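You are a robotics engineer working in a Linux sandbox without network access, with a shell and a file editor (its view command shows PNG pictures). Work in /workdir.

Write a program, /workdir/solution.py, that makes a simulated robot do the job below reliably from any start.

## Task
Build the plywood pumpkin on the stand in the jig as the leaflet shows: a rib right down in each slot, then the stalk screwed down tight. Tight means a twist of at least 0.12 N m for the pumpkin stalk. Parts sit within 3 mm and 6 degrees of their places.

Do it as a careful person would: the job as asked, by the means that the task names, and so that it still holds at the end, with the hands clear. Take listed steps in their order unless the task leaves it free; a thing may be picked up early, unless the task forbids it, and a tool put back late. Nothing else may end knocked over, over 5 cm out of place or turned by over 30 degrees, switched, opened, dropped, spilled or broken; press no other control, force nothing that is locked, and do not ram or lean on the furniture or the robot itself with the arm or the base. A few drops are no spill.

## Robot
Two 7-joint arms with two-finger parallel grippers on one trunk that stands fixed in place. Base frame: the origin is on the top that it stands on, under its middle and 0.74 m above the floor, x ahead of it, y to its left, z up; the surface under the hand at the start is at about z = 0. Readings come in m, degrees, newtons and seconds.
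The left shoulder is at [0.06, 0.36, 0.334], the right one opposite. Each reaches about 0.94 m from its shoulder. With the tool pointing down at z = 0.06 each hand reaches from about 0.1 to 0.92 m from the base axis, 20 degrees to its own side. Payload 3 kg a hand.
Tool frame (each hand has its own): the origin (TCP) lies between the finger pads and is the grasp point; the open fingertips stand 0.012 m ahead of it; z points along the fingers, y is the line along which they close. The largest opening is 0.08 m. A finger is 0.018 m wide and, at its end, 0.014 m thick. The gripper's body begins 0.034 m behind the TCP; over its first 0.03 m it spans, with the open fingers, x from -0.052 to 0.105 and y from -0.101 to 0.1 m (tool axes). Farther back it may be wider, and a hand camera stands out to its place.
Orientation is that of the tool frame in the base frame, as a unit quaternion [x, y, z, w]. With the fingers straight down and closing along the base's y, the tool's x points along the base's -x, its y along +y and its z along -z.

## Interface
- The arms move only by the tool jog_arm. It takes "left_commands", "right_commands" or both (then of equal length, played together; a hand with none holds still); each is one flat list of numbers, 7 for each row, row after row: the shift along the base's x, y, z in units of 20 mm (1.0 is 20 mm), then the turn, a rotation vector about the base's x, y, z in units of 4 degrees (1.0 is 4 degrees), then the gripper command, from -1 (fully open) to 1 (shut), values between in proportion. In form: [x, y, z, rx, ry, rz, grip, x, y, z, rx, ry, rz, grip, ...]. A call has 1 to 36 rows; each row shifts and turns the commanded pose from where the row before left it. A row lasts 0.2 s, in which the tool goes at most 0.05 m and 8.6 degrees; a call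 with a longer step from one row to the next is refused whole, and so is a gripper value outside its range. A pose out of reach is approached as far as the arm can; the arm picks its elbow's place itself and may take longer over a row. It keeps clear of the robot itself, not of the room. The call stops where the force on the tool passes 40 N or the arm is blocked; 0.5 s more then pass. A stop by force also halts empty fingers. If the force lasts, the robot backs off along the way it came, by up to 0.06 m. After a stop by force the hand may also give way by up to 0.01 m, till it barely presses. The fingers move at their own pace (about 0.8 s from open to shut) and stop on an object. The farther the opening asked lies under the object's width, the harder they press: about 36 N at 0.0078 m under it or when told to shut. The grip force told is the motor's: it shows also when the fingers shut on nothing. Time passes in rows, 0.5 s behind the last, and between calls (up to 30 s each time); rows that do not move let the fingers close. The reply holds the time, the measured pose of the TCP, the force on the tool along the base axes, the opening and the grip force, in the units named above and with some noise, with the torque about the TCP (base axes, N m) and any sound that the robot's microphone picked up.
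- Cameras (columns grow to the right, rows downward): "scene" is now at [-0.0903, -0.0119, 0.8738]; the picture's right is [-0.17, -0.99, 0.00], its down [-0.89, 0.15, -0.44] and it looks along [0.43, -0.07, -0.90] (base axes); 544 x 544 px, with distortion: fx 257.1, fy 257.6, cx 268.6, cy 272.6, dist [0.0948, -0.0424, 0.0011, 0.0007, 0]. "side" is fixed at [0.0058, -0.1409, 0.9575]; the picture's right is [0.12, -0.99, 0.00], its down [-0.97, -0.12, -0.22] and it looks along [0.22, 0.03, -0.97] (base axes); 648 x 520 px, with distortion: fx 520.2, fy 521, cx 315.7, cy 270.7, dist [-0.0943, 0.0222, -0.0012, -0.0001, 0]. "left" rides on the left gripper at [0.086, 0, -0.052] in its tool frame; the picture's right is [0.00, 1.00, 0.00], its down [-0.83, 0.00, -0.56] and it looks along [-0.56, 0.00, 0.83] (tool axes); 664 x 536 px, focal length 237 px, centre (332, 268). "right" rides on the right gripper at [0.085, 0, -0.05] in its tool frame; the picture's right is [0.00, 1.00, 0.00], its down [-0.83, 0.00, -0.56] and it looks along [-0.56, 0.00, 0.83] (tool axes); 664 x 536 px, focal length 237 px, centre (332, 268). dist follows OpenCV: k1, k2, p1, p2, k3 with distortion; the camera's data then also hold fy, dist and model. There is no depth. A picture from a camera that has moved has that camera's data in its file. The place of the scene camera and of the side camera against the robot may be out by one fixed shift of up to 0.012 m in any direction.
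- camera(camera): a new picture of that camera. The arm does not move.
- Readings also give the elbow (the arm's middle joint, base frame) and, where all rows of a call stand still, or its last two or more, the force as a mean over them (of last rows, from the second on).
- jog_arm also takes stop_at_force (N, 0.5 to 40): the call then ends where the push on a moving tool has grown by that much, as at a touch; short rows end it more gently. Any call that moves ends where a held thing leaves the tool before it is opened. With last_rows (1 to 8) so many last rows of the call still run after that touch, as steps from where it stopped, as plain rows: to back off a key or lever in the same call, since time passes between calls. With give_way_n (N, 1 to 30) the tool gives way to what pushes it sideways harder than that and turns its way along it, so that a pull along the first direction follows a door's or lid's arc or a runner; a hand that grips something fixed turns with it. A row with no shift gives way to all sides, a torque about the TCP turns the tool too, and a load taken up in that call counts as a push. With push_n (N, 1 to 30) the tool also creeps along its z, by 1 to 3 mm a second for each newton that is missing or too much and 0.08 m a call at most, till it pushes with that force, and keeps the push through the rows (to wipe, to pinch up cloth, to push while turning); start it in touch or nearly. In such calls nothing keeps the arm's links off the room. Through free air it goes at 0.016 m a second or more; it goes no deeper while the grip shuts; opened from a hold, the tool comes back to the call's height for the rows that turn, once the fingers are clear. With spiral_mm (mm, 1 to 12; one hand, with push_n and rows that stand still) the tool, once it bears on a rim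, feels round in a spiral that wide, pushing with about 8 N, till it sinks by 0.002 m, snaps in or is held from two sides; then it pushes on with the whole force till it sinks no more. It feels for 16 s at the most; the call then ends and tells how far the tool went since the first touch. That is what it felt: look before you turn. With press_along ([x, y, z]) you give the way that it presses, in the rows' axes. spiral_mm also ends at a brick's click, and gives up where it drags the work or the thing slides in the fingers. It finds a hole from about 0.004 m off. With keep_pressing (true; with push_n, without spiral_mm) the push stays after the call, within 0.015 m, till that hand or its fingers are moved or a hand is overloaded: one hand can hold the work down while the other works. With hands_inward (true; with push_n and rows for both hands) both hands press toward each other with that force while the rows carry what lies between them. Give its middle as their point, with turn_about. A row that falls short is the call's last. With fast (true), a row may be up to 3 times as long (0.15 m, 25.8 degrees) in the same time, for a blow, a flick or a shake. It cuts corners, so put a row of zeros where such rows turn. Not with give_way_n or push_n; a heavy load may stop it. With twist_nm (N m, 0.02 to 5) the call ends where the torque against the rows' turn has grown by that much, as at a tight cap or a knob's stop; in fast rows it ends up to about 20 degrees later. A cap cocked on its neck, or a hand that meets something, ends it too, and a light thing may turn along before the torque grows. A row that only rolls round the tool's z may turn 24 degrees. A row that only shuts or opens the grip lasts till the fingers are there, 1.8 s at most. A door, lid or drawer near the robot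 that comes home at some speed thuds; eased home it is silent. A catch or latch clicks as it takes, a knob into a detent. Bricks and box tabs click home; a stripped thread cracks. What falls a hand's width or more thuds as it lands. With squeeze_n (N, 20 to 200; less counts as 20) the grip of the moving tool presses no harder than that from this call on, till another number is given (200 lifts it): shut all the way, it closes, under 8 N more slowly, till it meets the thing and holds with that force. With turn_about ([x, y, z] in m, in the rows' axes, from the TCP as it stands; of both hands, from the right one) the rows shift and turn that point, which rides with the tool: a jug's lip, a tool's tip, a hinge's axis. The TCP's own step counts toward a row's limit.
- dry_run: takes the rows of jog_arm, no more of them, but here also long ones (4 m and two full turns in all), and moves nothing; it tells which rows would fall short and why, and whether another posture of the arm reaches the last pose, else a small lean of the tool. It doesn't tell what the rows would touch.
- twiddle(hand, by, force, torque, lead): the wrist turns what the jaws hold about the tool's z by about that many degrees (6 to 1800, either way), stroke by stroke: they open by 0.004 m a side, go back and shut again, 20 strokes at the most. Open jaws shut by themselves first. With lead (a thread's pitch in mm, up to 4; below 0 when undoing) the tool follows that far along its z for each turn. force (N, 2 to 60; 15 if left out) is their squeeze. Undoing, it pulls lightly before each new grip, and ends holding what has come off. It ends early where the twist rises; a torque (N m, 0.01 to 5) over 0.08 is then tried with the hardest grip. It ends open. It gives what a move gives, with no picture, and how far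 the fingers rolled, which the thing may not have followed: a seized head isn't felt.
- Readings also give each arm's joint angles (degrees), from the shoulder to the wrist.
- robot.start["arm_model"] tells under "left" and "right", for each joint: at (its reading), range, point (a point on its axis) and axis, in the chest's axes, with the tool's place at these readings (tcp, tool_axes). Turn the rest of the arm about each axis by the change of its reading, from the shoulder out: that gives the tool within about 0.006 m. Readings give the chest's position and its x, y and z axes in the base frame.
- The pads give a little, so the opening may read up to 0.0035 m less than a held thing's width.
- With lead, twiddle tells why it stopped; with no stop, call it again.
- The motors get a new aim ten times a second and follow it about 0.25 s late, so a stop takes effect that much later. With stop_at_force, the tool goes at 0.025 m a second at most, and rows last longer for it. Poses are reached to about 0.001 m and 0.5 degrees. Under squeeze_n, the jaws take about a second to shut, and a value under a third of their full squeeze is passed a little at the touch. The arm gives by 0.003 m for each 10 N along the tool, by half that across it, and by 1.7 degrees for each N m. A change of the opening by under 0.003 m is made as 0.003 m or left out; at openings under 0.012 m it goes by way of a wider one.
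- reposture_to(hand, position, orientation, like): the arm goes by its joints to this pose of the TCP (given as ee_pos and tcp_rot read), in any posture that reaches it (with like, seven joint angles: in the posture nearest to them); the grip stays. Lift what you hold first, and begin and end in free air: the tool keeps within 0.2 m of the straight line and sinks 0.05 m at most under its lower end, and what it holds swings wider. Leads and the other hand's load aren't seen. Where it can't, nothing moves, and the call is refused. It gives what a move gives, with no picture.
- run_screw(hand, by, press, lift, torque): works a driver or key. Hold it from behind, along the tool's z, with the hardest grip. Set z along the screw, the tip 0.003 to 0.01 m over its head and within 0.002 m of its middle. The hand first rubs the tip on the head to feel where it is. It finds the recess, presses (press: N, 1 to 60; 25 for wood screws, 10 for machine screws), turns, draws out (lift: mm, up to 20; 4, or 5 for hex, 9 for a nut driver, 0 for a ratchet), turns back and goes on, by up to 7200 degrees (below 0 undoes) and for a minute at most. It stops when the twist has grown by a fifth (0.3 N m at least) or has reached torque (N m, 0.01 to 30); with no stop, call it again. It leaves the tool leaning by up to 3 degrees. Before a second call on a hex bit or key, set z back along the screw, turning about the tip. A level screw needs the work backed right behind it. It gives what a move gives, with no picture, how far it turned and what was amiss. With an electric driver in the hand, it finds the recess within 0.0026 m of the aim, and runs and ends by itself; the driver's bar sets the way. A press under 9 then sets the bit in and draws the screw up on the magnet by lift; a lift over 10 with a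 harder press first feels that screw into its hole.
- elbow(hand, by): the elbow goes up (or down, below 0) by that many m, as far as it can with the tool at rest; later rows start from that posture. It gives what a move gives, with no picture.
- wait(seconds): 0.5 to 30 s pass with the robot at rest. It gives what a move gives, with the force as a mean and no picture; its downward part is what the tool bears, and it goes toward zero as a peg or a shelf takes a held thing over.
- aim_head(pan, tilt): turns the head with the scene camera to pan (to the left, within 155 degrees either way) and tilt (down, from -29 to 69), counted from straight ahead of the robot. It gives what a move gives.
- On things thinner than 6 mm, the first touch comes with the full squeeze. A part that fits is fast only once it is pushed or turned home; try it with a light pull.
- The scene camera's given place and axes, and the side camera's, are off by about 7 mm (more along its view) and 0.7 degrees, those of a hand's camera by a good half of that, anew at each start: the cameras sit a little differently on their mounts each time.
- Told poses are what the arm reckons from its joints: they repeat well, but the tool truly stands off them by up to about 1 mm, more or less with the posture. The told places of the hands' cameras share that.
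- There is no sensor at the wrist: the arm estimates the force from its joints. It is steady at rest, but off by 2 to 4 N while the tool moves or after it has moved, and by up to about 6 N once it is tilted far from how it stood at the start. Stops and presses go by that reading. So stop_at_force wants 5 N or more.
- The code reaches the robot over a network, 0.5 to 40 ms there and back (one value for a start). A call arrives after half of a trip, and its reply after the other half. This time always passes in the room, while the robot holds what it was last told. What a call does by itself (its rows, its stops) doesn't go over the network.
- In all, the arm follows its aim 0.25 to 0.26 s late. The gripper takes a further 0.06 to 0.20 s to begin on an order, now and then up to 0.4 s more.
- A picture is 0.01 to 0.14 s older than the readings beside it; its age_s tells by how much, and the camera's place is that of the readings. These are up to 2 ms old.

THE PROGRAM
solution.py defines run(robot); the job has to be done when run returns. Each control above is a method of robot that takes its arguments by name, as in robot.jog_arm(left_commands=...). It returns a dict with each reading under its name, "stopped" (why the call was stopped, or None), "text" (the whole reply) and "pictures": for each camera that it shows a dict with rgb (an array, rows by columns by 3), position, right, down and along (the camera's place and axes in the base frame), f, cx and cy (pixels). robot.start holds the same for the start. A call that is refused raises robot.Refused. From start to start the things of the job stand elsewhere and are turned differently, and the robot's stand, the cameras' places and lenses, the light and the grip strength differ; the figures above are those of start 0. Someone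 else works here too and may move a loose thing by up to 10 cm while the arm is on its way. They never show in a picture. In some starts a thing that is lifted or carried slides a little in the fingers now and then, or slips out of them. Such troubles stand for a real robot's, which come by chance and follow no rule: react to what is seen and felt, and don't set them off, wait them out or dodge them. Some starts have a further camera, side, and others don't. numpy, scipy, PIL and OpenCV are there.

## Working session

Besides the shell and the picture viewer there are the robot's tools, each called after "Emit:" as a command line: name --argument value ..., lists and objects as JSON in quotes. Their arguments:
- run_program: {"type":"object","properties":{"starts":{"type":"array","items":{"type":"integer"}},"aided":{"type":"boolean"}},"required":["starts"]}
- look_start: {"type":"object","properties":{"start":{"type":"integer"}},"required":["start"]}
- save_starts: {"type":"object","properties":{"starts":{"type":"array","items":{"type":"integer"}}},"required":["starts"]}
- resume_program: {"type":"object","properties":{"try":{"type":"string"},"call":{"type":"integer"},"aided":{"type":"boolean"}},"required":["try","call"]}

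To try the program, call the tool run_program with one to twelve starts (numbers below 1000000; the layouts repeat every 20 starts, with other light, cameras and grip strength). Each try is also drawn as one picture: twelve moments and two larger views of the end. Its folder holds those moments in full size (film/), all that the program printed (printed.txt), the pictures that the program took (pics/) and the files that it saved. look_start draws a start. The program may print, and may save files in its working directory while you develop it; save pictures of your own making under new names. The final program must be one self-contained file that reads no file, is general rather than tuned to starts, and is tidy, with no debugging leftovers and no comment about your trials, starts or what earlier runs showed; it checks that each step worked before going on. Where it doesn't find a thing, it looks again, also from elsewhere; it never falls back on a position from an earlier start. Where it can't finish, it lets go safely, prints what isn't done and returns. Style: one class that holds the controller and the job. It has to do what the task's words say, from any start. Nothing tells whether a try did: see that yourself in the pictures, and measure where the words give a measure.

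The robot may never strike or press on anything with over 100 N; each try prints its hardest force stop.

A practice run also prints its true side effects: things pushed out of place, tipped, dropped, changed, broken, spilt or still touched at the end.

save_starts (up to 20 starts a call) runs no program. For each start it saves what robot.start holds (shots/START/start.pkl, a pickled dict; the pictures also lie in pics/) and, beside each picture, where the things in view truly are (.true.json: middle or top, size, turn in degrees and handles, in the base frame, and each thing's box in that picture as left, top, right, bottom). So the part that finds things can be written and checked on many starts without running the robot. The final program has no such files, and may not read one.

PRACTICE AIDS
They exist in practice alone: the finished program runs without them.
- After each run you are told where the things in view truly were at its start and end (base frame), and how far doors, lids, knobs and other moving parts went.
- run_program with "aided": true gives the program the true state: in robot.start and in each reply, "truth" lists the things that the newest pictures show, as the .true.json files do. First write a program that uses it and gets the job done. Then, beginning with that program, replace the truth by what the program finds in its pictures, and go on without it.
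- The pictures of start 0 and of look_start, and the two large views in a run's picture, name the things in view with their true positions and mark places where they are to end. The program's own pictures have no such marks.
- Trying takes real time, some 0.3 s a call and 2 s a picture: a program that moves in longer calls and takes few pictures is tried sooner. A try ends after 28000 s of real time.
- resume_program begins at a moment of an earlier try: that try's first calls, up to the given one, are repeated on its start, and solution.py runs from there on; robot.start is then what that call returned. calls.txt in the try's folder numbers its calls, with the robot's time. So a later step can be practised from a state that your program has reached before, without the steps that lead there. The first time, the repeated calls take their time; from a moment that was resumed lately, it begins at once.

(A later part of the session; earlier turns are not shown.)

```bash
cd /workdir && sed -n 1,480p ctl.py
```

```text
# ---------------------------------------------------------------- the job

LOOKOUTS = [((0.30, -0.05, 0.36), -45), ((0.28, -0.15, 0.33), 10), ((0.36, 0.10, 0.36), -85),
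            ((0.40, -0.20, 0.36), -170), ((0.38, 0.22, 0.36), 0), ((0.50, 0.00, 0.40), -90)]
CLEAR_HEIGHT = 0.185
APPROACH = 0.055
HOVER = 0.045
OUTBOARD = pose_of([0.02, 0, 0])  # a rib's foot passes the hub only this far out from its slot
LEAD_IN = 0.0116
PECKS = ([(0, 0), (0, 0), (-0.3, 0.4), (-0.3, -0.4)], [(0, 0), (0.6, 0), (0, 0.9), (0, -0.9), (-0.8, 0)])
TOUCHING = -0.0015
TIGHT_NM = 0.2


class PumpkinBuilder:
    """Works with one arm at a time, led by that arm's hand camera; the other arm waits out of the way."""

    def __init__(self, robot):
        self.robot, self.state = robot, robot.start
        self.arms = [make_arm(robot.start, name) for name in ('left', 'right')]
        for arm in self.arms:
            arm.aim = self.tool(arm)
        self.columns = [arm.shoulder for arm in self.arms] + [np.array(robot.start['chest position'])]
        self.heights = np.full(ROOM.shape[:2], UNSEEN, np.float32)
        self.stand, self.stalk, self.leaflet, self.fixtures = None, None, None, []
        self.racked, self.loose, self.seated = [], [], {}
        self.last_place, self.tried = None, []
        self.tight = False

    # ---- moving

    def call(self, name, aim=None, **arguments):
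        """Works a control. The hand scatters round its aim, so the aim is kept for as long as readings bear it out."""
        self.state = getattr(self.robot, name)(**arguments)
        self.arm.aim = self.tool()
        if aim is not None and not self.state['stopped']:
            miss = offset(aim, self.tool())
            if np.linalg.norm(miss[:3]) < 1.6 * MM and np.linalg.norm(miss[3:]) < 0.7 * DEG:
                self.arm.aim = nudged(aim, 0.2 * miss)
        return self.state['stopped']

    def reading(self, name):
        return self.state[f'{self.arm.name}_{name}']

    def tool(self, arm=None):
        name = (arm or self.arm).name
        return pose_of(self.state[name + '_ee_pos'], Rotation.from_quat(self.state[name + '_tcp_rot']).as_matrix())

    def holding(self):
        return self.arm.held is not None and self.reading('gripper_width') > 0.004

    def other_arm(self):
        return self.arms[self.arm is self.arms[0]]

    def path(self, goals, step, step_degrees):
        poses = [self.arm.aim]
        for goal in goals:
            poses += way(poses[-1], goal, step, step_degrees)
        return poses

    def commands(self, poses):
        """The rows that lead from each of the poses to the next."""
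        rows = [[*((b - a)[:3, 3] / 0.02), *(Rotation.from_matrix(b[:3, :3] @ a[:3, :3].T).as_rotvec() / DEG / 4),
                 1 - self.arm.opening / 0.04] for a, b in zip(poses, poses[1:])]
        return {self.arm.name + '_commands': np.ravel(rows).round(5).tolist()}

    def is_at(self, goal):
        miss = offset(goal, self.tool())
        return np.linalg.norm(miss[:3]) < 0.004 and np.linalg.norm(miss[3:]) < 2.5 * DEG

    def move(self, *goals, step=0.03, step_degrees=7, **options):
        """Goes through the goals in straight lines. Tells whether the hand arrived."""
        poses = self.path(goals, step, step_degrees)
        for first in range(0, len(poses) - 1, 36):
            part = poses[first:first + 37]
            if self.call('jog_arm', part[-1], **self.commands(part), **options):
                break
        return self.is_at(goals[-1])

    def feel(self, *goals, force, step=0.005):
        """Goes slowly, and stops at a touch."""
        return self.move(*goals, step=step, step_degrees=3, stop_at_force=force)

    def jaws(self, opening):
        self.arm.opening = opening
        if opening:
            self.arm.held = None
        self.move(self.arm.aim)

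    def dry_run(self, goals, step=0.1, step_degrees=40):
        try:
            return self.robot.dry_run(**self.commands(self.path(goals, step, step_degrees)))['text']
        except self.robot.Refused:
            return ''

    def in_reach(self, goals):
        return 'every row is in reach' in self.dry_run(goals)

    def can_get_to(self, pose):
        verdict = self.dry_run([pose], 4, 360)
        return 'every row is in reach' in verdict or 'another posture' in verdict

    def load_points(self, arm=None):
        """Points on what the hand holds, in the tool's axes."""
        arm = arm or self.arm
        return apply(arm.held, arm.rim) if arm.held is not None else np.zeros((0, 3))

    def bulk(self, arm=None):
        """Points on the hand and on its load, in the tool's axes."""
        return np.vstack([hand_points(0.08), self.load_points(arm)])

    def lifted(self, pose, height=CLEAR_HEIGHT):
        """The pose, raised if need be till the hand and its load are wholly above that height."""
        lowest = apply(pose, self.bulk())[:, 2].min()
        return raised(pose, max(0.0, height - lowest))

    def rise(self, height=CLEAR_HEIGHT):
        """Goes straight up, but also forward if the elbow would else swing out to the side or the trunk is near."""
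        goal = self.lifted(self.tool(), height)
        if self.is_at(goal):
            return True
        goals = np.array([shifted(goal, [ahead, 0, 0]) for ahead in np.arange(0, 0.2, 0.03)])
        gaps = elbow_gap(self.arm, solve_arm(self.arm, goals, self.reading('joint angles')[2:3])[0])
        first = max(way(self.tool(), goal, 0.06, 90)[0], self.lifted(self.tool(), 0.135), key=lambda pose: pose[2, 3])
        if self.move(first, goals[gaps.clip(None, 0).argmax()]):
            return True
        return 'out of reach' in self.state['text'] and goal[0, 3] < 0.25 and self.move(goals[4])

    def swing_is_free(self, start, end):
        """Whether the arm, turning its joints evenly from one posture to the other, keeps clear of everything."""
        postures, space, other = np.linspace(start, end, 20), self.space(), self.other_arm()
        hands = apply_each(arm_frames(self.arm, postures)[2], self.bulk()[::2])
        beside = cKDTree(apply(self.tool(other), self.bulk(other))).query(hands, distance_upper_bound=0.03)[0]
        gaps = np.array([elbow_gap(self.arm, postures),
                         self.arm.elbow_room - (self.arm.side * hands[..., 1]).max(1),
                         (hands[..., 2] - np.minimum(height_at(space.heights, hands), TALLEST)).min(1) - 0.015,
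                         clearance(hands, space.things) - 0.015,
                         beside.min(1) - 0.02])
        return (gaps.min(1) > gaps[:, [0, -1]].min(1).clip(None, 0) - 0.002).all()

    def reposture(self, posture, pose=None):
        """Goes by the joints to the posture, or to a pose in the posture nearest to it. Tells whether it did."""
        pose = arm_frames(self.arm, posture[None])[2][0] if pose is None else pose
        try:
            self.arm.blocked = bool(self.call('reposture_to', pose, hand=self.arm.name, like=posture.tolist(),
                                              position=pose[:3, 3].tolist(),
                                              orientation=Rotation.from_matrix(pose[:3, :3]).as_quat().tolist()))
        except self.robot.Refused:
            return False
        return self.is_at(pose) and not self.arm.blocked

    def turn_joints(self, posture, pose=None):
        """Goes by the joints at one go; in stages if the upper arm has too far to unwind for that."""
        stages = np.linspace(self.reading('joint angles'), posture, 5)
        if self.reposture(posture, pose):
            return True
        wound = abs(stages[0, 2] - posture[2]) > 60 and not self.arm.blocked
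        wound and note('STAGES')  # DEV
        return wound and all(self.reposture(stage) for stage in stages[1:-1]) and self.reposture(posture, pose)

    def swing(self, posture, pose=None):
        """Goes by the joints to the pose, in that posture; by way of the rest if the straight way is not free."""
        now = np.array(self.reading('joint angles'))
        if self.swing_is_free(now, posture):
            return self.turn_joints(posture, pose)
        note('via', now.round(), posture.round())  # DEV
        return (self.swing_is_free(now, REST) and self.swing_is_free(REST, posture)
                and self.turn_joints(REST) and self.turn_joints(posture, pose))

    def overhead(self, goal, height):
        """A pose over everything with a free, straight way down to the goal. None if the arm gets to none."""
        for ahead in (0, 0.06, 0.12):
            above = shifted(self.lifted(goal, height), [ahead, 0, 0])
            descent = apply_each(np.array(way(above, goal, 0.01, 90)), self.bulk())
            if (not ahead or self.gap(np.vstack(descent), self.space()) > 0) and self.can_get_to(above):
                return above
        return None

    def travel(self, *goals):
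        """Goes over everything to the first goal, in a posture from which the arm can go on through the others."""
        loaded, self.arm.blocked, swung = self.holding(), False, False
        for height in (CLEAR_HEIGHT, TALLEST + 0.02) if self.can_get_to(goals[-1]) else ():
            above = None if swung else self.overhead(goals[0], height)
            if above is None:
                break
            postures, strain = solve_arm(self.arm, np.array([above, *goals]))
            strain = strain.max(0)
            for index in np.argsort(strain)[:min(3, np.isfinite(strain).sum())]:
                if self.arm.blocked or not self.rise(height) or self.holding() != loaded:
                    return False
                if self.swing(postures[0, index], above):
                    if self.in_reach(goals):
                        return self.is_at(goals[0]) or self.move(goals[0])
                    swung = True
        return False

    def rest(self):
        """Takes the hand high up to the arm's own side."""
        pose = arm_frames(self.arm, REST[None])[2][0]
        if not (self.is_at(pose) or any(self.rise(height) and self.swing(REST) for height in (CLEAR_HEIGHT, 0.35))):
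            note('RESTJOG')  # DEV
            self.move(pose_of(pose[:3, 3] * [1.1, 0.85, 0.7], self.tool()[:3, :3]))
            self.swing(REST)

    def use(self, arm):
        """Sends the working arm to its rest if the other one is wanted."""
        if arm is not self.arm:
            self.rest()
            self.arm = arm

    # ---- planning

    def things(self, but=None):
        parts = [self.stand, self.stalk, self.leaflet, *self.racked, *self.loose, *self.seated.values(), *self.fixtures]
        return [thing for thing in parts if thing is not None and thing is not but]

    def space(self, but=None):
        """What is in the way: the things of known shape, and a map of heights for all else."""
        return Record(things=self.things(but), heights=fenced(self.heights, self.things(), self.columns))

    @staticmethod
    def gap(points, space):
        """The least room round the points; below TOUCHING they would meet something."""
        above = (points[:, 2] - height_at(space.heights, points)).min()
        return above if above < TOUCHING else clearance(points, space.things, 0.005)

    def costs(self, arm, poses, points, space, approach=0.0):
        """How hard each pose is for an arm whose hand takes up the points, and the way to it; inf if impossible."""
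        poses = np.array(poses)
        hands = apply_each(poses, points[::2])
        from_robot = np.min([np.linalg.norm(hands[..., :2] - column[:2], axis=2).min(1) for column in self.columns], 0)
        costs = (0.105 - from_robot).clip(0) / 0.002 + (lean_of(poses) - 35).clip(0) / 5
        costs[(from_robot < 0.06) | ((hands[..., 2] - height_at(space.heights, hands)).min(1) < TOUCHING)] = np.inf
        possible = np.flatnonzero(np.isfinite(costs))
        if not len(possible):
            return costs
        postures, strain = solve_arm(arm, poses[possible])
        if elbow_gap(arm, REST) < 0.1:
            strain[elbow_gap(arm, solve_arm(arm, np.array([self.lifted(pose) for pose in poses[possible]]))[0]) < 0] = np.inf
        costs[possible] += strain.min(1)
        for index, links in zip(possible, link_points(arm, postures[np.arange(len(possible)), strain.argmin(1)])):
            gap = self.gap(np.vstack([links, apply(poses[index], points)]), space) if costs[index] < np.inf else -1
            if gap > TOUCHING and approach:
                entry = backed(poses[index], approach)
                steps = np.array([backed(poses[index], approach / 2), entry, raised(entry, 0.04), raised(entry, 0.09)])
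                gap = min(gap, self.gap(np.vstack(apply_each(steps, points)), space))
            costs[index] += np.inf if gap < TOUCHING else max(0, 0.003 - gap) / 0.002
        return costs

    def hold_costs(self, arm, pose, holds, space):
        """How hard it is for the arm to take, or let go of, a part at that pose by each of the holds."""
        costs, tools = np.full(len(holds), np.inf), pose @ np.array([hold.pose for hold in holds])
        for opening in (NARROW, WIDE):
            chosen = np.flatnonzero((lean_of(tools) < 62) & [hold.opening == opening for hold in holds])
            if len(chosen):
                costs[chosen] = self.costs(arm, tools[chosen], hand_points(opening), space, APPROACH)
        return costs

    def slot_pose(self, slot):
        return self.stand.pose @ spin(slot)

    def empty_slots(self):
        """In an order that leaves low, free ways to the later ones; slots with a rib lying across them are left out."""
        first = min(SLOT_HEADINGS, key=lambda slot: abs(wrap(heading(self.slot_pose(slot)[:, 0]) - 30)))
        return [int(slot) for slot in (first + np.array([0, 60, 120, -60, -120, -180])) % 360 if slot not in self.seated]

    def slot_costs(self, arm, holds, but=None):
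        """For each empty slot, how hard it is to put a rib in by each of the holds."""
        space, strays = self.space(but), [rib for rib in [*self.loose, self.stalk] if rib and rib is not but]
        return {slot: self.hold_costs(arm, self.slot_pose(slot), holds, space) for slot in self.empty_slots()
                if min(clearance(apply(raised(self.slot_pose(slot), up), RIB_RIM), strays) for up in (0, 0.02)) > 0.002}

    # ---- looking

    def look(self):
        """A view of the hand's camera. The hand's pose in it comes from the picture's own, finer data."""
        arm = self.arm
        picture = self.robot.camera(camera=arm.name)['pictures'][arm.name]
        if arm.white is None:
            arm.white, arm.eye = white_of(picture), inverse(self.tool()) @ place_of(picture)
        arm.sightings.append((self.tool(), place_of(picture)))
        told = shifted(place_of(picture), -arm.skew)
        view = make_view(picture, arm, told, told @ inverse(arm.eye), self.reading('gripper_width'))
        carve(self.heights, view)
        return view

    def learn_eye(self, views):
        """Splits the camera's told place into its place on the hand and a fixed shift of the told place."""
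        arm = self.arm
        slopes = np.vstack([np.c_[tool[:3, :3], np.eye(3)[:, :2]] for tool, _ in arm.sightings])
        gaps = np.concatenate([(told - tool)[:3, 3] for tool, told in arm.sightings])
        solution = np.linalg.lstsq(slopes, gaps, rcond=None)[0]
        axes = Rotation.from_matrix([tool[:3, :3].T @ told[:3, :3] for tool, told in arm.sightings]).mean()
        skew = np.r_[solution[3:], 0]
        for view in views:
            view.told = shifted(view.told, arm.skew - skew)
        arm.eye, arm.skew = pose_of(solution[:3], axes.as_matrix()), skew

    def look_from(self, poses):
        """A view from each of the poses that the hand gets to."""
        return [self.look() for pose in poses if self.travel(pose)]

    def look_round(self, point, height, back, count, arms=None):
        """Views of a point from several sides, by the working arm unless the other gets round it much better."""
        yaws, space = np.arange(0, 360, 15), self.space()
        poses = [hand_pose([*point[:2], height] - turn(UP, yaw) @ [back, 0, 0], yaw) for yaw in yaws]
        rings = [(arm, self.costs(arm, poses, hand_points(0.08), space) < 5) for arm in arms or self.arms]
        arm, usable = max(rings, key=lambda ring: ring[1].sum() * (2 if ring[0] is self.arm else 1))
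        self.use(arm)
        chosen = list(np.flatnonzero(usable))
        while len(chosen) > count:
            gaps = (np.roll(yaws[chosen], -1) - np.roll(yaws[chosen], 1)) % 360
            del chosen[gaps.argmin()]
        return self.look_from(poses[index] for index in chosen)

    def follow_stand(self, views, also=()):
        """Brings the stand, which has some play in its jig, and the ribs in it up to date."""
        stand = make_thing(STAND, self.stand.pose, [1.5, 1.5, 0.4], [0.08, 0.08, 0.8])
        fit(views, [stand], [*self.things(but=self.stand), *also])
        note('stand', pm(offset(self.stand.pose, stand.pose)), round(stand.match, 2), round(stand.seen))  # DEV
        if stand.match > 0.5:
            for rib in self.seated.values():
                rib.pose = stand.pose @ inverse(self.stand.pose) @ rib.pose
            self.stand = stand
        return stand.match > 0.5

    # ---- getting ready

    def survey(self):
        """Finds the stand, learns from several views of it how each hand's camera sits, and finds the parts."""
        for self.arm in self.arms:
            self.rise(0.35)
        self.use(self.arms[0])
        for position, yaw in LOOKOUTS:
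            views = self.look_from([hand_pose(position, yaw)])
            first = find_stand(views[0], position, 0.4) if views else None
            if first and self.calibrate(views, first):
                break
        else:
            raise RuntimeError('the stand was not found')
        self.take_stock(views)
        self.use(self.arms[1])
        if not any(self.calibrate([], self.stand) for _ in range(2)):
            raise RuntimeError('the second hand did not see the stand')
        note('survey', pm(self.arm.mount), pp(self.stand.pose), round(self.stand.match, 2))  # DEV

    def take_stock(self, views):
        middle = self.last_place = self.stand.pose[:3, 3]
        self.racked = find_standing_ribs(views, middle, 0.36, [self.stand])
        fit(views, self.things(), reaches=(2, 2), calibrate=True)
        self.fixtures = [Record(shape=RACK, pose=rib.pose) for rib in self.racked]
        self.fixtures.append(Record(shape=JIG, pose=self.stand.pose))
        for arm in self.arms:
            arm.elbow_room = max(arm.elbow_room, table_width(self.heights, arm.side) - 0.05)
        self.leaflet = find_leaflet(views, middle, self.things())
        self.stalk = find_stalk(views, middle, 0.45, self.things())
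        note('survey', len(views), pm(self.arm.mount), pp(self.stand.pose), [round(t.match, 2) for t in [self.stand, *self.racked]], self.stalk and pp(self.stalk.pose), self.leaflet and (pp(self.leaflet.pose), round(self.leaflet.match, 2)), [round(a.elbow_room, 2) for a in self.arms])  # DEV

    def calibrate(self, views, first):
        """Looks at the stand from all sides, far and near, and fits the stand and the camera's mount together."""
        middle = first.pose[:3, 3] * [1, 1, 0]
        level = pose_of(middle, turn(UP, heading(first.pose[:, 0])))
        self.stand = make_thing(STAND, level, [20, 20, 0.05], [0.05, 0.05, 5])
        views += self.look_round(middle, 0.36, 0.15, 2 + 3 * len(views), [self.arm])
        views += self.look_round(middle, 0.2, 0.025, 4, [self.arm])
        found = [(view, find_stand(view, middle, 0.12)) for view in views]
        found = [(view, stand) for view, stand in found if stand]
        if len(found) < 4:
            return False
        views[:] = [view for view, _ in found]
        self.learn_eye(views)
        for view, stand in found:
            alike = stand.pose if stand.pose[:3, 0] @ level[:3, 0] > 0 else stand.pose @ spin(180)
            view.error = offset(view.told, level @ inverse(alike) @ view.told)
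        fit(views, [self.stand], self.racked, reaches=(3, 2, 2), calibrate=True)
        if self.stand.match < 0.6:
            self.arm.mount = np.zeros(6)
        return self.stand.match >= 0.6

    # ---- taking and leaving parts

    def times_tried(self, plan):
        """How often that arm has already gone for a loose part with much the same hold."""
        alike = np.repeat([0.012, 20 * DEG], 3)
        return sum(old.arm is plan.arm and np.linalg.norm(offset(old.hold.pose, plan.hold.pose) / alike) < 1
                   for old in self.tried)

    def go_for(self, plans):
        """Takes the hand over the part by the cheapest plan that works, and gives that plan. None if none does."""
        plans = [plan for plan in plans if plan.cost < np.inf]
        for plan in sorted(plans, key=lambda plan: plan.cost + 6 * self.times_tried(plan))[:80]:
            self.use(plan.arm)
            self.arm.opening = plan.hold.opening
            pick = plan.pose @ plan.hold.pose
            if self.travel(backed(pick, APPROACH), pick):
                note('plan', plan.arm.name, round(plan.cost, 1), 'hold', pp(plan.hold.pose), plan.hold.opening, 'lean', round(lean_of(pick)), self.reading('joint angles'))  # DEV
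                return plan
        return None

    def grip(self, pose, hold, rim):
        """Feels its way on to a part and shuts the fingers. Tells whether the part is in them."""
        pick = pose @ hold.pose
        self.jaws(hold.opening)
        self.feel(backed(pick, 0.03), backed(pick, 0.005), force=9)
        if self.is_at(backed(pick, 0.005)):
            self.feel(backed(pick, -hold.touch), force=6, step=0.002)
            if self.state['stopped']:
                self.move(raised(self.tool(), 0.001))
        if self.is_at(pick):
            self.jaws(0)
            if hold.widths[0] < self.reading('gripper_width') < hold.widths[1]:
                self.arm.held, self.arm.rim = inverse(self.tool()) @ pose, rim
                self.last_place = apply(pose, rim.mean(0))
                return True
            self.jaws(hold.opening)
        note('NOGRIP', pm(offset(pick, self.tool())))  # DEV
        self.feel(backed(pick, APPROACH), force=12)
        return False

    def let_go(self, opening):
        self.jaws(opening)
        self.move(backed(self.tool(), APPROACH), step=0.02)

    def free_spots(self):
        """Bare places on the table where a hand can work at ease, the best first."""
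        spots, space = table_grid([0.28, 0], 0.3, 0, 0.03).reshape(-1, 3), self.space()
        spots = spots[np.linalg.norm(spots, axis=1) > 0.16]
        ease = np.min([solve_arm(arm, np.array([hand_pose(spot + 0.02 * UP, -90 * arm.side) for spot in spots]))[1].min(1)
                       for arm in self.arms], 0)
        room = sum(np.array([self.gap(spot + ring(radius, 2, 24), space) > 0 for spot in spots]).astype(int)
                   for radius in (0, 20, 35, 50, 65, 80, 100))
        return spots[np.argsort(ease - 2 * room + np.abs(spots[:, 0] - 0.25) / 0.08)][:8]

    def put_down(self, axis):
        """Sets the held part on a bare place, with the axis (in the part's axes) as near to upright as can be."""
        points, load, puts = hand_points(WIDE), self.load_points(), []
        for spot, yaw, most in product(self.free_spots(), range(0, 360, 30), (50, 40, 30, 20)):
            plumb = hand_pose(0, yaw)[:3, :3]
            swing = Rotation.align_vectors([UP], [plumb @ self.arm.held[:3, :3] @ axis])[0].as_rotvec()
            angle = np.linalg.norm(swing) / DEG + 1e-9
            rotation = Rotation.from_rotvec(swing * min(1, most / angle)).as_matrix() @ plumb
            lowest = (np.vstack([load, points]) @ rotation[2]).min()
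            put = pose_of(spot - [*(rotation @ load.mean(0))[:2], lowest], rotation)
            puts.append((max(0, angle - most) / 3 + len(puts) / 200, put))
        costs = self.costs(self.arm, [put for _, put in puts], points, self.space(), APPROACH) + [c for c, _ in puts]
        for index in np.argsort(costs)[:min(12, np.isfinite(costs).sum())]:
            put = puts[index][1]
            if not self.holding() or self.travel(raised(put, 0.015), put):
                note('put down', pp(put @ self.arm.held), 'lean', round(lean_of(put)), round(costs[index], 1))  # DEV
                break
        self.lower_and_let_go()

    def lower_and_let_go(self):
        """Lowers the held part straight down till it or the hand touches, and leaves it there."""
        if self.holding():
            self.feel(raised(self.tool(), -apply(self.tool(), hand_points(WIDE))[:, 2].min()), force=5, step=0.003)
        self.last_place = apply(self.tool(), self.load_points().mean(0))
        self.let_go(WIDE)

    # ---- finding ribs

    def check_rib(self, slot, views):
        """Whether the views show a rib right down in the slot."""
        self.seated.pop(slot, None)
        rib = make_thing(SLOTTED_RIB, self.slot_pose(slot), [0.5, 0.7, 4], [0.6, 0.4, 0.6], TENON)
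        fit(views, [rib], self.things())
        error = apply(inverse(self.slot_pose(slot)) @ rib.pose, RIB_MIDDLE) - RIB_MIDDLE
        note('check', slot, np.round(error * 1000, 1), round(rib.match, 2), round(rib.seen))  # DEV
        if rib.match > 0.6 and np.linalg.norm(error) < 0.0025 and error[2] < 0.0015:
            self.seated[slot] = rib
        return slot in self.seated

    def search_rib(self):
        """Looks for a rib that is unaccounted for: round where one was last, then round the stand and both sides."""
        middle = self.stand.pose[:3, 3]
        for place in (self.last_place, middle, middle + [-0.1, 0.3, 0], middle + [0, -0.28, 0]):
            views = self.look_round(place, 0.33, 0.13, 4)
```

```bash
cd /workdir && sed -n 480,970p ctl.py
```

```text
            views = self.look_round(place, 0.33, 0.13, 4)
            if any([self.check_rib(slot, views) for slot in self.empty_slots()]):
                return
            printed = footprints([self.leaflet] if self.leaflet else [])
            heights = np.maximum(self.space().heights, self.heights * printed)
            for spot in orange_spots(views, place, 0.4, self.things(), heights) if len(views) > 1 else ():
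                rough = find_loose_rib(views, spot, self.things())
                note('spot', np.round(spot, 3), rough and (pp(rough.pose), round(rough.match, 2)))  # DEV
                spot = apply(rough.pose, RIB_CENTRE) if rough else spot
                near = self.look_round(spot, 0.21, 0.06, 3)
                near += views[:max(0, 3 - len(near))]
                rib = (rough and fit_rib(near, [rough.pose], self.things(), 3, 3)) or find_loose_rib(near, spot, self.things())
                if rib:
                    note('FOUND', pp(rib.pose), np.round(apply(rib.pose, RIB_CENTRE), 3), round(rib.match, 2), round(rib.merit, 2))  # DEV
                    self.loose.append(rib)
                    return

    # ---- taking ribs

    def rack_plans(self):
        """Ways to take a racked rib to the next slot: short, with little turning, and easy on the arm."""
        space, plans = self.space(), []
        for arm in self.arms:
            into = self.slot_costs(arm, TOP_HOLDS)
            for rib in self.racked:
                picking = self.hold_costs(arm, rib.pose, TOP_HOLDS, space)
                for (rank, slot), (index, hold) in product(enumerate(into), enumerate(TOP_HOLDS)):
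                    carry = (self.slot_pose(slot) - rib.pose) @ hold.pose
                    crowding = sum(1 - clearance(apply(self.slot_pose(slot), RIB_RIM), [stray], 0.15) / 0.15
                                   for stray in self.loose)
                    cost = (picking[index] + into[slot][index] + hold.cost + np.linalg.norm(carry[:3, 3]) / 0.01
                            + np.linalg.norm(carry[:3, :3]) * 2 + 12 * rank + 150 * crowding + (arm is not self.arm))
                    plans.append(Record(cost=cost, arm=arm, part=rib, pose=rib.pose, hold=hold, slot=slot))
        return plans

    def loose_plans(self, rib):
        """Ways to pick up a stray rib: best to go straight into a slot, else to pass to the other hand, else any."""
        space, plans = self.space(), []
        for arm in self.arms:
            into = np.min([[np.inf] * len(TOP_HOLDS), *self.slot_costs(arm, TOP_HOLDS, rib).values()], 0)
            onward = np.r_[into, np.full(len(OTHER_HOLDS), np.inf)]
            for hold, cost, after in zip(TOP_HOLDS + OTHER_HOLDS,
                                         self.hold_costs(arm, rib.pose, TOP_HOLDS + OTHER_HOLDS, space), onward):
                if cost < np.inf:
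                    after = min(after, 10 if any(takers(hold.pose, hold.opening)) else 25)
                    plans.append(Record(cost=cost + hold.cost + after + (arm is not self.arm), arm=arm, part=rib,
                                        pose=rib.pose, hold=hold, slot=None))
        note('loose plans', len(plans), np.round(sorted(p.cost for p in plans)[:4], 1))  # DEV
        return plans

    def see_racked_rib(self, view, pose, shift_mm):
        rib = make_thing(SLOTTED_RIB, pose, [shift_mm, shift_mm, 0.4], [0.6, 0.3, 0.6], TENON)
        fit([view], [rib], self.things())
        note('racked', pm(offset(pose, rib.pose)), round(rib.match, 2), round(ends_met(rib), 2))  # DEV
        return rib

    def take_racked_rib(self, rib, hold):
        """Grips a rib that stands in a rack and draws it out. A rib that is not as expected is looked for anew."""
        self.racked = [other for other in self.racked if other is not rib]
        self.last_place = apply(rib.pose, RIB_CENTRE)
        rib = self.see_racked_rib(self.look(), rib.pose, 1.5)
        if not (rib.match > 0.55 and self.grip(rib.pose, hold, RIB_RIM)):
            return
        view, start = self.look(), self.arm.aim
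        gripped = self.see_racked_rib(view, rib.pose, 1)
        if gripped.match > 0.55:
            rib = gripped
            self.arm.matches.append(rib.match)
        self.arm.held = inverse(view.tool) @ rib.pose
        self.move(raised(start, HOVER), step=0.012)
        if self.holding() and not self.rib_stayed(self.look()):
            self.put_back(rib, start)

    def put_back(self, rib, start):
        """Lets a rib that slid as it was drawn out down into its rack again, so that it can be gripped afresh."""
        self.feel(raised(start, -0.002), force=6, step=0.003)
        rib = self.see_racked_rib(self.look(), rib.pose, 1)
        note('PUTBACK', pm(offset(start, self.tool())), self.is_convincing(rib))  # DEV
        if self.tool()[2, 3] > start[2, 3] + 0.002 and self.is_convincing(rib):
            self.let_go(NARROW)
            self.racked.append(rib)
        elif self.holding():
            self.move(raised(start, HOVER), step=0.012)

    def take_loose_rib(self, rib, hold):
        """Grips a stray rib, if it is still as it was seen, and lifts it clear."""
        self.loose = [other for other in self.loose if other is not rib]
        self.last_place = apply(rib.pose, RIB_CENTRE)
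        seen = fit_rib([self.look()], [rib.pose], self.things(), 1.5, 1)
        note('pre', seen and (pm(offset(rib.pose, seen.pose)), round(seen.match, 2)))  # DEV
        if seen and self.grip(seen.pose, hold, RIB_RIM):
            if not self.feel(raised(self.tool(), 0.045), force=12) and self.holding():
                note('HOOKED')  # DEV
                self.let_go(hold.opening)

    def fetch_rib(self):
        """Tries to get a rib into a hand: a stray one if it can be gripped, else a racked one. Gives the slot meant."""
        if len(self.seated) + len(self.racked) + len(self.loose) < len(SLOT_HEADINGS):
            self.search_rib()
        plan = self.go_for([plan for rib in self.loose for plan in self.loose_plans(rib)])
        if plan:
            self.tried.append(plan)
            self.take_loose_rib(plan.part, plan.hold)
            return None
        plan = self.go_for(self.rack_plans())
        if plan:
            self.take_racked_rib(plan.part, plan.hold)
            return plan.slot
        if self.empty_slots():
            raise RuntimeError('a rib cannot be gripped where it lies' if self.loose + self.racked else 'a rib was not found')
        return None

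    # ---- ribs in the hand

    def rib_stayed(self, view):
        """Whether the rib sits between the finger pads as it did; small shifts are taken into account."""
        expected, pivot = view.tool @ self.arm.held, inverse(self.arm.held)[:3, 3]
        firm = make_thing(RIB, expected, [0.15, 0.5, 0.15], [0.5, 0.06, 0.5], pivot)
        loose = make_thing(RIB, expected, [1.5, 0.5, 1.5], [0.5, 1, 0.5], pivot)
        fit([view], [firm], self.things(), reaches=(3, 2, 2))
        fit([view], [loose], self.things(), reaches=(5, 3, 2, 2))
        note('held', [(np.round((apply(inverse(expected) @ r.pose, np.array([TENON, TONGUE])) - [TENON, TONGUE]) * 1000, 1).tolist(), round(r.match, 2), round(ends_met(r), 2)) for r in (firm, loose)])  # DEV
        for rib in (firm, loose):
            if self.is_convincing(rib):
                self.arm.held = inverse(view.tool) @ rib.pose
                return True
        return False

    def held_by_top(self):
        """Whether the rib is held in a way that may do to put it into a slot."""
        hold = inverse(self.arm.held)
        return abs(hold[1, 1]) > 0.9 and lean_of(hold) < 35 and hold[2, 3] > 0.09

    def is_convincing(self, rib):
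        """Whether a held rib's fit is about as good as this camera gives for a rib whose place is known."""
        merit = rib.match / np.median(self.arm.matches or 0.82) + 0.3 * ends_met(rib)
        return merit > (1.04 if self.held_by_top() else 0.85)

    def see_held_rib(self):
        """Looks anew at how the rib sits in the fingers. Tells whether it is there, in a known way."""
        if not self.holding():
            return False
        view, held = self.look(), self.arm.held
        if abs(held[1, 1]) > 0.7:
            self.arm.held = flat_in_fingers(held)
            return self.rib_stayed(view) or self.show_rib()
        tips = pose_of([0, 0, 0.009])
        guesses = [view.tool @ tips @ pose_of(rotation=turn([0, 1, 0], droop) @ turn(UP, twist)) @ inverse(tips) @ held
                   for droop, twist in product(range(-40, 41, 8), range(-24, 25, 6))]
        rib = fit_rib([view], guesses, self.things(), 3, 5, reaches=(12, 9, 6, 4, 3, 2, 2))
        note('edge held', rib and (pm(offset(view.tool @ held, rib.pose)), round(rib.match, 2)))  # DEV
        if rib:
            self.arm.held = inverse(view.tool) @ rib.pose
        return rib is not None

    def show_rib(self):
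        """Holds a rib that has slid up to the other hand's camera. Tells whether that found how it sits."""
        holder, before = self.arm, self.arm.held
        holder.rim = apply(inverse(before), SLID_RIM)
        for plan in self.meeting_plans([(0, Record(pose=inverse(before) @ pose)) for pose in VIEWPOINTS])[:4]:
            if not (self.holding() and self.travel(plan.pose @ inverse(before))):
                continue
            own, self.arm = self.look(), self.other_arm()
            views = self.look_from([plan.pose @ plan.hold.pose])
            self.use(holder)
            others = [*self.things(), own.hand]
            rib = views and self.holding() and find_held_rib(views[0], own.tool, own.tool @ before, others)
            note('SHOWN', rib and (np.round((inverse(rib.pose) @ own.tool)[:3, 3] * 1000, 1), pm(offset(own.tool @ before, rib.pose)), round(rib.match, 2)))  # DEV
            if rib:
                rib = make_thing(RIB, own.tool @ flat_in_fingers(inverse(own.tool) @ rib.pose), [1.5, 1, 1.5], [1, 0.5, 1])
                fit([own], [rib], self.things(), reaches=(8, 5, 3, 2))
                note('own view', pm(offset(rib.expected, rib.pose)), round(rib.match, 2), round(ends_met(rib), 2))  # DEV
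                holder.held, holder.rim = inverse(own.tool) @ (rib.pose if rib.match > 0.65 else rib.expected), RIB_RIM
                return True
        return False

    def slot_for_held_rib(self, wanted):
        """The wanted slot, or else the easiest, that the rib can go into as it is held now. None if there is none."""
        if not self.held_by_top():
            return None
        hold = Record(pose=inverse(self.arm.held), opening=NARROW)
        costs = {slot: cost[0] - 10 * (slot == wanted) for slot, cost in self.slot_costs(self.arm, [hold]).items()}
        return min((slot for slot in costs if costs[slot] < np.inf), key=costs.get, default=None)

    def meeting_plans(self, holds):
        """Poses of the held rib at which the other hand can get to one of the holds, given with their costs."""
        giver, taker, space, own, plans = self.arm, self.other_arm(), self.space(), inverse(self.arm.held), []
        for onward, hold in sorted(holds, key=lambda pair: pair[0])[:4]:
            level = meeting(*(own, hold.pose)[::int(giver.side)])
            ribs = np.array([pose_of([x, y, z], turn(UP, yaw) @ turn([0, 1, 0], tilt) @ level) @ pose_of(-RIB_CENTRE)
                             for x, y, z, yaw, tilt in product((0.24, 0.32, 0.4), (-0.06, 0.04, 0.14), (0.17, 0.26),
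                                                               (-35, 0, 35), (0, 30))])
            costs = (self.costs(giver, ribs @ own, np.vstack([hand_points(WIDE), self.load_points()]), space, 0.12)
                     + self.costs(taker, ribs @ hold.pose, hand_points(NARROW), space, 0.12))
            plans += [Record(cost=cost + onward + 30 * apply(rib, RIB_CENTRE)[2], pose=rib, hold=hold)
                      for cost, rib in zip(costs, ribs) if cost + onward < np.inf]
        return sorted(plans, key=lambda plan: plan.cost)

    def grip_opening(self):
        return NARROW if self.reading('gripper_width') < 0.011 else WIDE

    def hand_over(self):
        """Passes the held rib to the other hand, which takes it by its top. Tells whether a way was found."""
        giver, taker, opening = self.arm, self.other_arm(), self.grip_opening()
        holds = list(takers(inverse(giver.held), opening))
        into = np.min([[np.inf] * len(holds), *self.slot_costs(taker, holds).values()], 0) if holds else []
        for plan in self.meeting_plans([(cost + hold.cost, hold) for cost, hold in zip(into, holds)])[:6]:
            offer = plan.pose @ inverse(giver.held)
            if not (self.travel(offer) and self.in_reach([backed(offer, 0.12)])) and self.holding():
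                continue
            if not (self.see_held_rib() and self.is_at(offer)):
                return True
            if not any(hold is plan.hold for hold in takers(inverse(giver.held), opening)):
                continue
            rib = self.tool() @ giver.held
            note('meet', giver.name, pp(rib), round(plan.cost, 1), 'taker', pp(plan.hold.pose))  # DEV
            self.arm, taker.opening, take = taker, NARROW, rib @ plan.hold.pose
            taken = (self.travel(backed(take, 0.13), take) and self.move(backed(take, APPROACH), step=0.015)
                     and self.grip(rib, plan.hold, RIB_RIM))
            if taken:
                self.arm = giver
                self.jaws(opening)
            self.move(backed(self.tool(), 0.12 if taken else 0.07), step=0.015)
            self.use(self.other_arm())
            if taken or not self.holding():
                return True
        return False

    def carry_rib(self, goal):
        """Takes the held rib to over the goal: low if it is low and there is a free way, else over everything."""
        hold, space, load = inverse(self.arm.held), self.space(), self.load_points()
        hover = raised(goal, HOVER)
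        low = apply(self.tool(), load)[:, 2].min() < 0.09 and lean_of(self.tool()) < 30
        for goals in ([hover @ hold], [hover @ pose_of([0.09, 0, 0]) @ hold, hover @ hold]) if low else ():
            poses = np.array(self.path(goals, 0.008, 4))
            if (self.gap(np.vstack(apply_each(poses[2:-2] if len(poses) > 4 else poses, load)), space) > 0.004
                    and self.gap(np.vstack(apply_each(poses[::4], hand_points(NARROW))), space) > TOUCHING
                    and self.in_reach(goals + [goal @ hold])):
                note('carry', len(goals))  # DEV
                return self.move(*goals, step=0.025, step_degrees=6) and self.holding()
        note('carry by travel')  # DEV
        if not self.travel(self.lifted(hover @ OUTBOARD @ hold, 0.135), hover @ OUTBOARD @ hold, goal @ hold):
            return False
        return (self.holding() and self.rib_stayed(self.look())
                and self.feel(hover @ OUTBOARD @ hold, hover @ hold, force=8) and self.holding())

    def rib_gap(self, goal):
        return apply(inverse(goal) @ self.tool() @ self.arm.held, TENON)[2] - TENON[2]

    def push_rib_down(self, goal, asides):
        """Lowers the rib into its slot. Where it lands on a rim, lifts it and tries again, a hair (mm) aside."""
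        for aside in asides:
            line = goal @ pose_of(np.r_[aside, 0] * MM) @ inverse(self.arm.held)
            if self.feel(raised(line, 0.017), force=8, step=0.003):
                self.feel(raised(line, -0.004), force=6, step=0.0015)
            note('gap', round(self.rib_gap(goal) * 1000, 1), np.round((apply(inverse(goal) @ self.tool() @ self.arm.held, np.array([TENON, TONGUE])) - [TENON, TONGUE])[:, :2] * 1000, 1).tolist())  # DEV
            for entered, force in ((LEAD_IN, 13), (0.008, 22)):
                if 0.0015 < self.rib_gap(goal) < entered and self.holding():
                    self.feel(raised(self.tool(), -force / 3000 - self.rib_gap(goal)), force=force, step=0.001)
                    note('firm', force, round(self.rib_gap(goal) * 1000, 1))  # DEV
            if not (0.008 < self.rib_gap(goal) < 0.015 and self.holding()):
                return

    def insert_rib(self, slot):
        """Lines the held rib up over the slot, pushes it down and lets go. Backs off if it has shifted or won't go."""
        if not self.carry_rib(self.slot_pose(slot)):
            return
        stand_seen = True
        for asides in PECKS:
            view = self.look()
            stand_seen = self.follow_stand([view], [Record(shape=RIB, pose=view.tool @ self.arm.held)])
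            if not (stand_seen and self.rib_stayed(view)):
                break
            goal = self.slot_pose(slot)
            self.last_place = apply(goal, RIB_CENTRE)
            self.push_rib_down(goal, asides)
            if self.rib_gap(goal) < 0.008 or not self.holding():
                self.let_go(NARROW)
                view = self.look()
                self.follow_stand([view], [Record(shape=RIB, pose=goal)])
                self.check_rib(slot, [view])
                slot in self.seated or note('NOT SEATED', slot)  # DEV
                return
            self.move(raised(self.tool(), HOVER - self.rib_gap(goal)), step=0.008)
        note('BACKOFF')  # DEV
        outward = shifted(self.tool(), self.slot_pose(slot)[:3, :3] @ OUTBOARD[:3, 3])
        self.feel(outward, self.lifted(outward, 0.14), force=8)
        if not (stand_seen or self.follow_stand(self.look_round(self.stand.pose[:3, 3], 0.33, 0.13, 3, [self.arm]))):
            raise RuntimeError('the stand has left its place')

    def deliver_rib(self, wanted):
        """Gets the held rib into a slot, by way of the other hand if need be; failing that, lays it down."""
        for _ in range(5):
            if not self.see_held_rib():
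                break
            slot = self.slot_for_held_rib(wanted)
            if slot is not None:
                self.insert_rib(slot)
            elif not self.hand_over():
                break
        if self.holding():
            note('LAYDOWN')  # DEV
            face = np.array([0, 1, 0])
            self.put_down(face if self.arm.held[2, 1] < 0 else -face)
        elif self.arm.held is not None:
            self.last_place = (self.tool() @ self.arm.held @ pose_of(RIB_CENTRE))[:3, 3]
            note('LOST', np.round(self.last_place, 3))  # DEV
            self.let_go(NARROW)

    def ribs_are_down(self):
        """Checks all the slots once more from several sides."""
        views = self.look_round(self.stand.pose[:3, 3], 0.22, 0.06, 3)
        self.follow_stand(views)
        return all([self.check_rib(int(slot), views) for slot in SLOT_HEADINGS])

    def set_ribs(self):
        for _ in range(24):
            if not self.empty_slots() and self.ribs_are_down():
                return
            self.deliver_rib(self.fetch_rib())
        raise RuntimeError('the ribs would not go into their slots')

    # ---- the stalk

    def search_stalk(self):
        """Looks for the stalk round where it was last, then round the stand and to both sides."""
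        middle, self.stalk = self.stand.pose[:3, 3], None
        for place in (self.last_place, middle * [0.5, 1, 1], middle, middle + [-0.1, 0.3, 0], middle + [0, -0.28, 0]):
            views = self.look_round(place, 0.28, 0.08, 3)
            self.stalk = find_stalk(views, place, 0.35, self.things()) if views else None
            if self.stalk:
                note('stalk at', pp(self.stalk.pose), round(self.stalk.match, 2))  # DEV
                return
        raise RuntimeError('the stalk was not found')

    def stalk_plans(self):
        """Ways to grip the stalk: along its axis if there is room for the hand, else as nearly so as can be."""
        pose, space = self.stalk.pose, self.space()
        pose = pose @ spin(heading(pose[2]))
        return [Record(cost=cost + hold.cost + (arm is not self.arms[0]) * 3, arm=arm, pose=pose, hold=hold)
                for arm in self.arms
                for hold, cost in zip(STALK_HOLDS, self.hold_costs(arm, pose, STALK_HOLDS, space))]

    def take_stalk(self, plan):
        """Grips the stalk, if it is still as it was seen, and lifts it."""
        before, self.stalk, self.last_place = self.stalk.pose, None, plan.pose[:3, 3]
        standing = before[2, 2] > 0.99
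        seen = fit_stalk([self.look()], before, self.things(), [3, 3, 0.5] if standing else 2, 0.3 if standing else 2)
        note('stalk near', seen and (pp(seen.pose), round(seen.match, 2)))  # DEV
        if seen and self.grip(shifted(plan.pose, (seen.pose - before)[:3, 3]), plan.hold, STALK_RIM):
            self.feel(raised(backed(self.tool(), 0.015), 0.02), force=12)

    def see_held_stalk(self):
        """Looks at the stalk in the fingers and notes how it sits there. Gives the view, or None if it is gone."""
        if not self.holding():
            return None
        view = self.look()
        expected = view.tool @ self.arm.held
        stalk = fit_stalk([view], expected, [], 1.5, 1.5, reaches=(4, 3, 2))
        if stalk is None or stalk.match < 0.65:
            guess = climb(stalk_score([view]), [expected], inverse(self.arm.held)[:3, 3], 4, [6, 6, 0])[0]
            stalk = max([stalk, fit_stalk([view], guess, [], 4, 6)], key=lambda s: s.match if s else 0)
            note('STALK SLID')  # DEV
        if stalk:
            self.arm.held = inverse(view.tool) @ stalk.pose
            note('held stalk', pp(self.arm.held), round(stalk.match, 2))  # DEV
        return view

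    def stalk_in_line(self):
        """Whether the stalk lies along the fingers, so that a roll of the wrist turns it about its own axis."""
        return self.holding() and lean_of(self.arm.held) < 6 and np.linalg.norm(self.arm.held[:2, 3]) < 0.004

    def stalk_hand(self, height, yaw):
        """The hand's pose that holds the stalk upright over the stud, with its foot at that height."""
        plumb = hand_pose(0, yaw)[:3, :3]
        rotation = Rotation.align_vectors([UP], [plumb @ self.arm.held[:3, 2]])[0].as_matrix() @ plumb
        return pose_of(apply(self.stand.pose, height * UP) - rotation @ self.arm.held[:3, 3], rotation)

    def stalk_foot(self):
        """The held stalk's foot in the stand's axes."""
        return (inverse(self.stand.pose) @ self.tool() @ self.arm.held)[:3, 3]

    def centre_stalk(self, yaw):
        """Lowers the stalk to just over the stud, correcting by eye. Tells whether it is centred there."""
        for height in (0.137, 0.131, 0.131, 0.131, None):
            view = self.see_held_stalk()
            if not self.stalk_in_line():
                return False
            self.follow_stand([view], [Record(shape=STALK, pose=view.tool @ self.arm.held)])
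            foot = self.stalk_foot()
            note('foot', np.round(foot * 1000, 1))  # DEV
            if height is None or (foot[2] < 0.133 and np.linalg.norm(foot[:2]) < 0.4 * MM):
                return np.linalg.norm(foot[:2]) < 1 * MM
            self.move(self.stalk_hand(height, yaw), step=0.008, step_degrees=3)
        return False

    def start_stalk(self):
        """Sets the held stalk on the stud and starts its thread. Tells whether it took."""
        yaw = heading(self.stand.pose[:3, 3] - self.arm.shoulder) - 45 * self.arm.side + 50
        for _ in range(4):
            turning = [self.stalk_hand(0.125, yaw - angle) for angle in (0, 60, 120)]
            if not (self.travel(self.stalk_hand(0.15, yaw), *turning) and self.centre_stalk(yaw)):
                if self.stalk_in_line():
                    continue
                return False
            self.feel(self.stalk_hand(0.119, yaw), force=5, step=0.0015)
            note('ON', np.round(self.stalk_foot() * 1000, 1))  # DEV
            for _ in range(2):
                foot = self.tool()[:3, :3] @ self.arm.held[:3, 3]
                self.call('jog_arm', push_n=5, turn_about=foot.tolist(),
                          **self.commands([spin(-angle) for angle in range(0, 61, 12)]))
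                note('turned', np.round(self.stalk_foot() * 1000, 1))  # DEV
            if not self.see_held_stalk():
                return False
            note('turned, seen', np.round(self.stalk_foot() * 1000, 1))  # DEV
            if self.stalk_foot()[2] < 0.125 or not self.feel(raised(self.tool(), 0.008), force=6, step=0.002):
                return True
        return False

    def stalk_on_stud(self):
        """How far the stalk's foot stands over the hub, seen from above. None if it is not on the stud."""
        view = self.look()
        stalk = max((fit_stalk([view], raised(self.stand.pose, (HUB_TOP + up) * MM), self.things(), [1, 1, 3], 0.5)
                     for up in (0, 6)), key=lambda s: s.match if s else 0)
        note('end stalk', stalk and (pp(inverse(self.stand.pose) @ stalk.pose), stalk.match))  # DEV
        return stalk and (inverse(self.stand.pose) @ stalk.pose)[2, 3] - HUB_TOP * MM

    def screw_stalk(self):
        """Turns the stalk down till the twist is reached, and looks that it sits on the hub."""
        for _ in range(6):
            stopped = self.call('twiddle', hand=self.arm.name, by=1800, force=15, torque=TIGHT_NM, lead=1.0)
            note('twiddle', stopped, np.round(self.stalk_foot() * 1000, 1), self.reading('torque'))  # DEV
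            if stopped:
                break
        self.last_place = self.stand.pose[:3, 3]
        self.let_go(WIDE)
        standing = self.stalk_on_stud()
        self.tight = standing is not None and standing < 1.5 * MM and 'twist' in (stopped or '')

    def set_stalk(self):
        if self.stalk:
            self.last_place = self.stalk.pose[:3, 3]
        self.use(self.arms[0])
        for _ in range(10):
            self.search_stalk()
            plan = self.go_for(self.stalk_plans())
            if plan is None:
                raise RuntimeError('the stalk cannot be gripped where it lies')
            self.tried.append(plan)
            self.take_stalk(plan)
            if self.see_held_stalk() and self.stalk_in_line() and self.start_stalk():
                self.screw_stalk()
                if self.tight:
                    return
            elif self.holding():
                self.put_down(UP)
            if self.arm.held is not None:
                self.last_place = self.tool()[:3, 3]
                note('LOST stalk', np.round(self.last_place, 3))  # DEV
                self.let_go(WIDE)
        raise RuntimeError('the stalk would not go on')

    # ---- all of it

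    def leave(self):
        """Sets down whatever a hand still holds, and takes the hands away."""
        for self.arm in (self.arm, self.other_arm()):
            if self.holding():
                self.lower_and_let_go()
            self.rest()

    def run(self):
        try:
            self.survey()
            self.set_ribs()
            self.set_stalk()
        except (RuntimeError, self.robot.Refused) as trouble:
            print('Stopped:', trouble)
        self.leave()
        if len(self.seated) == len(SLOT_HEADINGS) and self.tight:
            print('Done: six ribs are down in their slots and the stalk is tight.')
        else:
            print(f'Not done: {len(SLOT_HEADINGS) - len(self.seated)} slots are without a rib;',
                  'the stalk is', 'tight.' if self.tight else 'not screwed down tight.')


def run(robot):
    PumpkinBuilder(robot).run()
```

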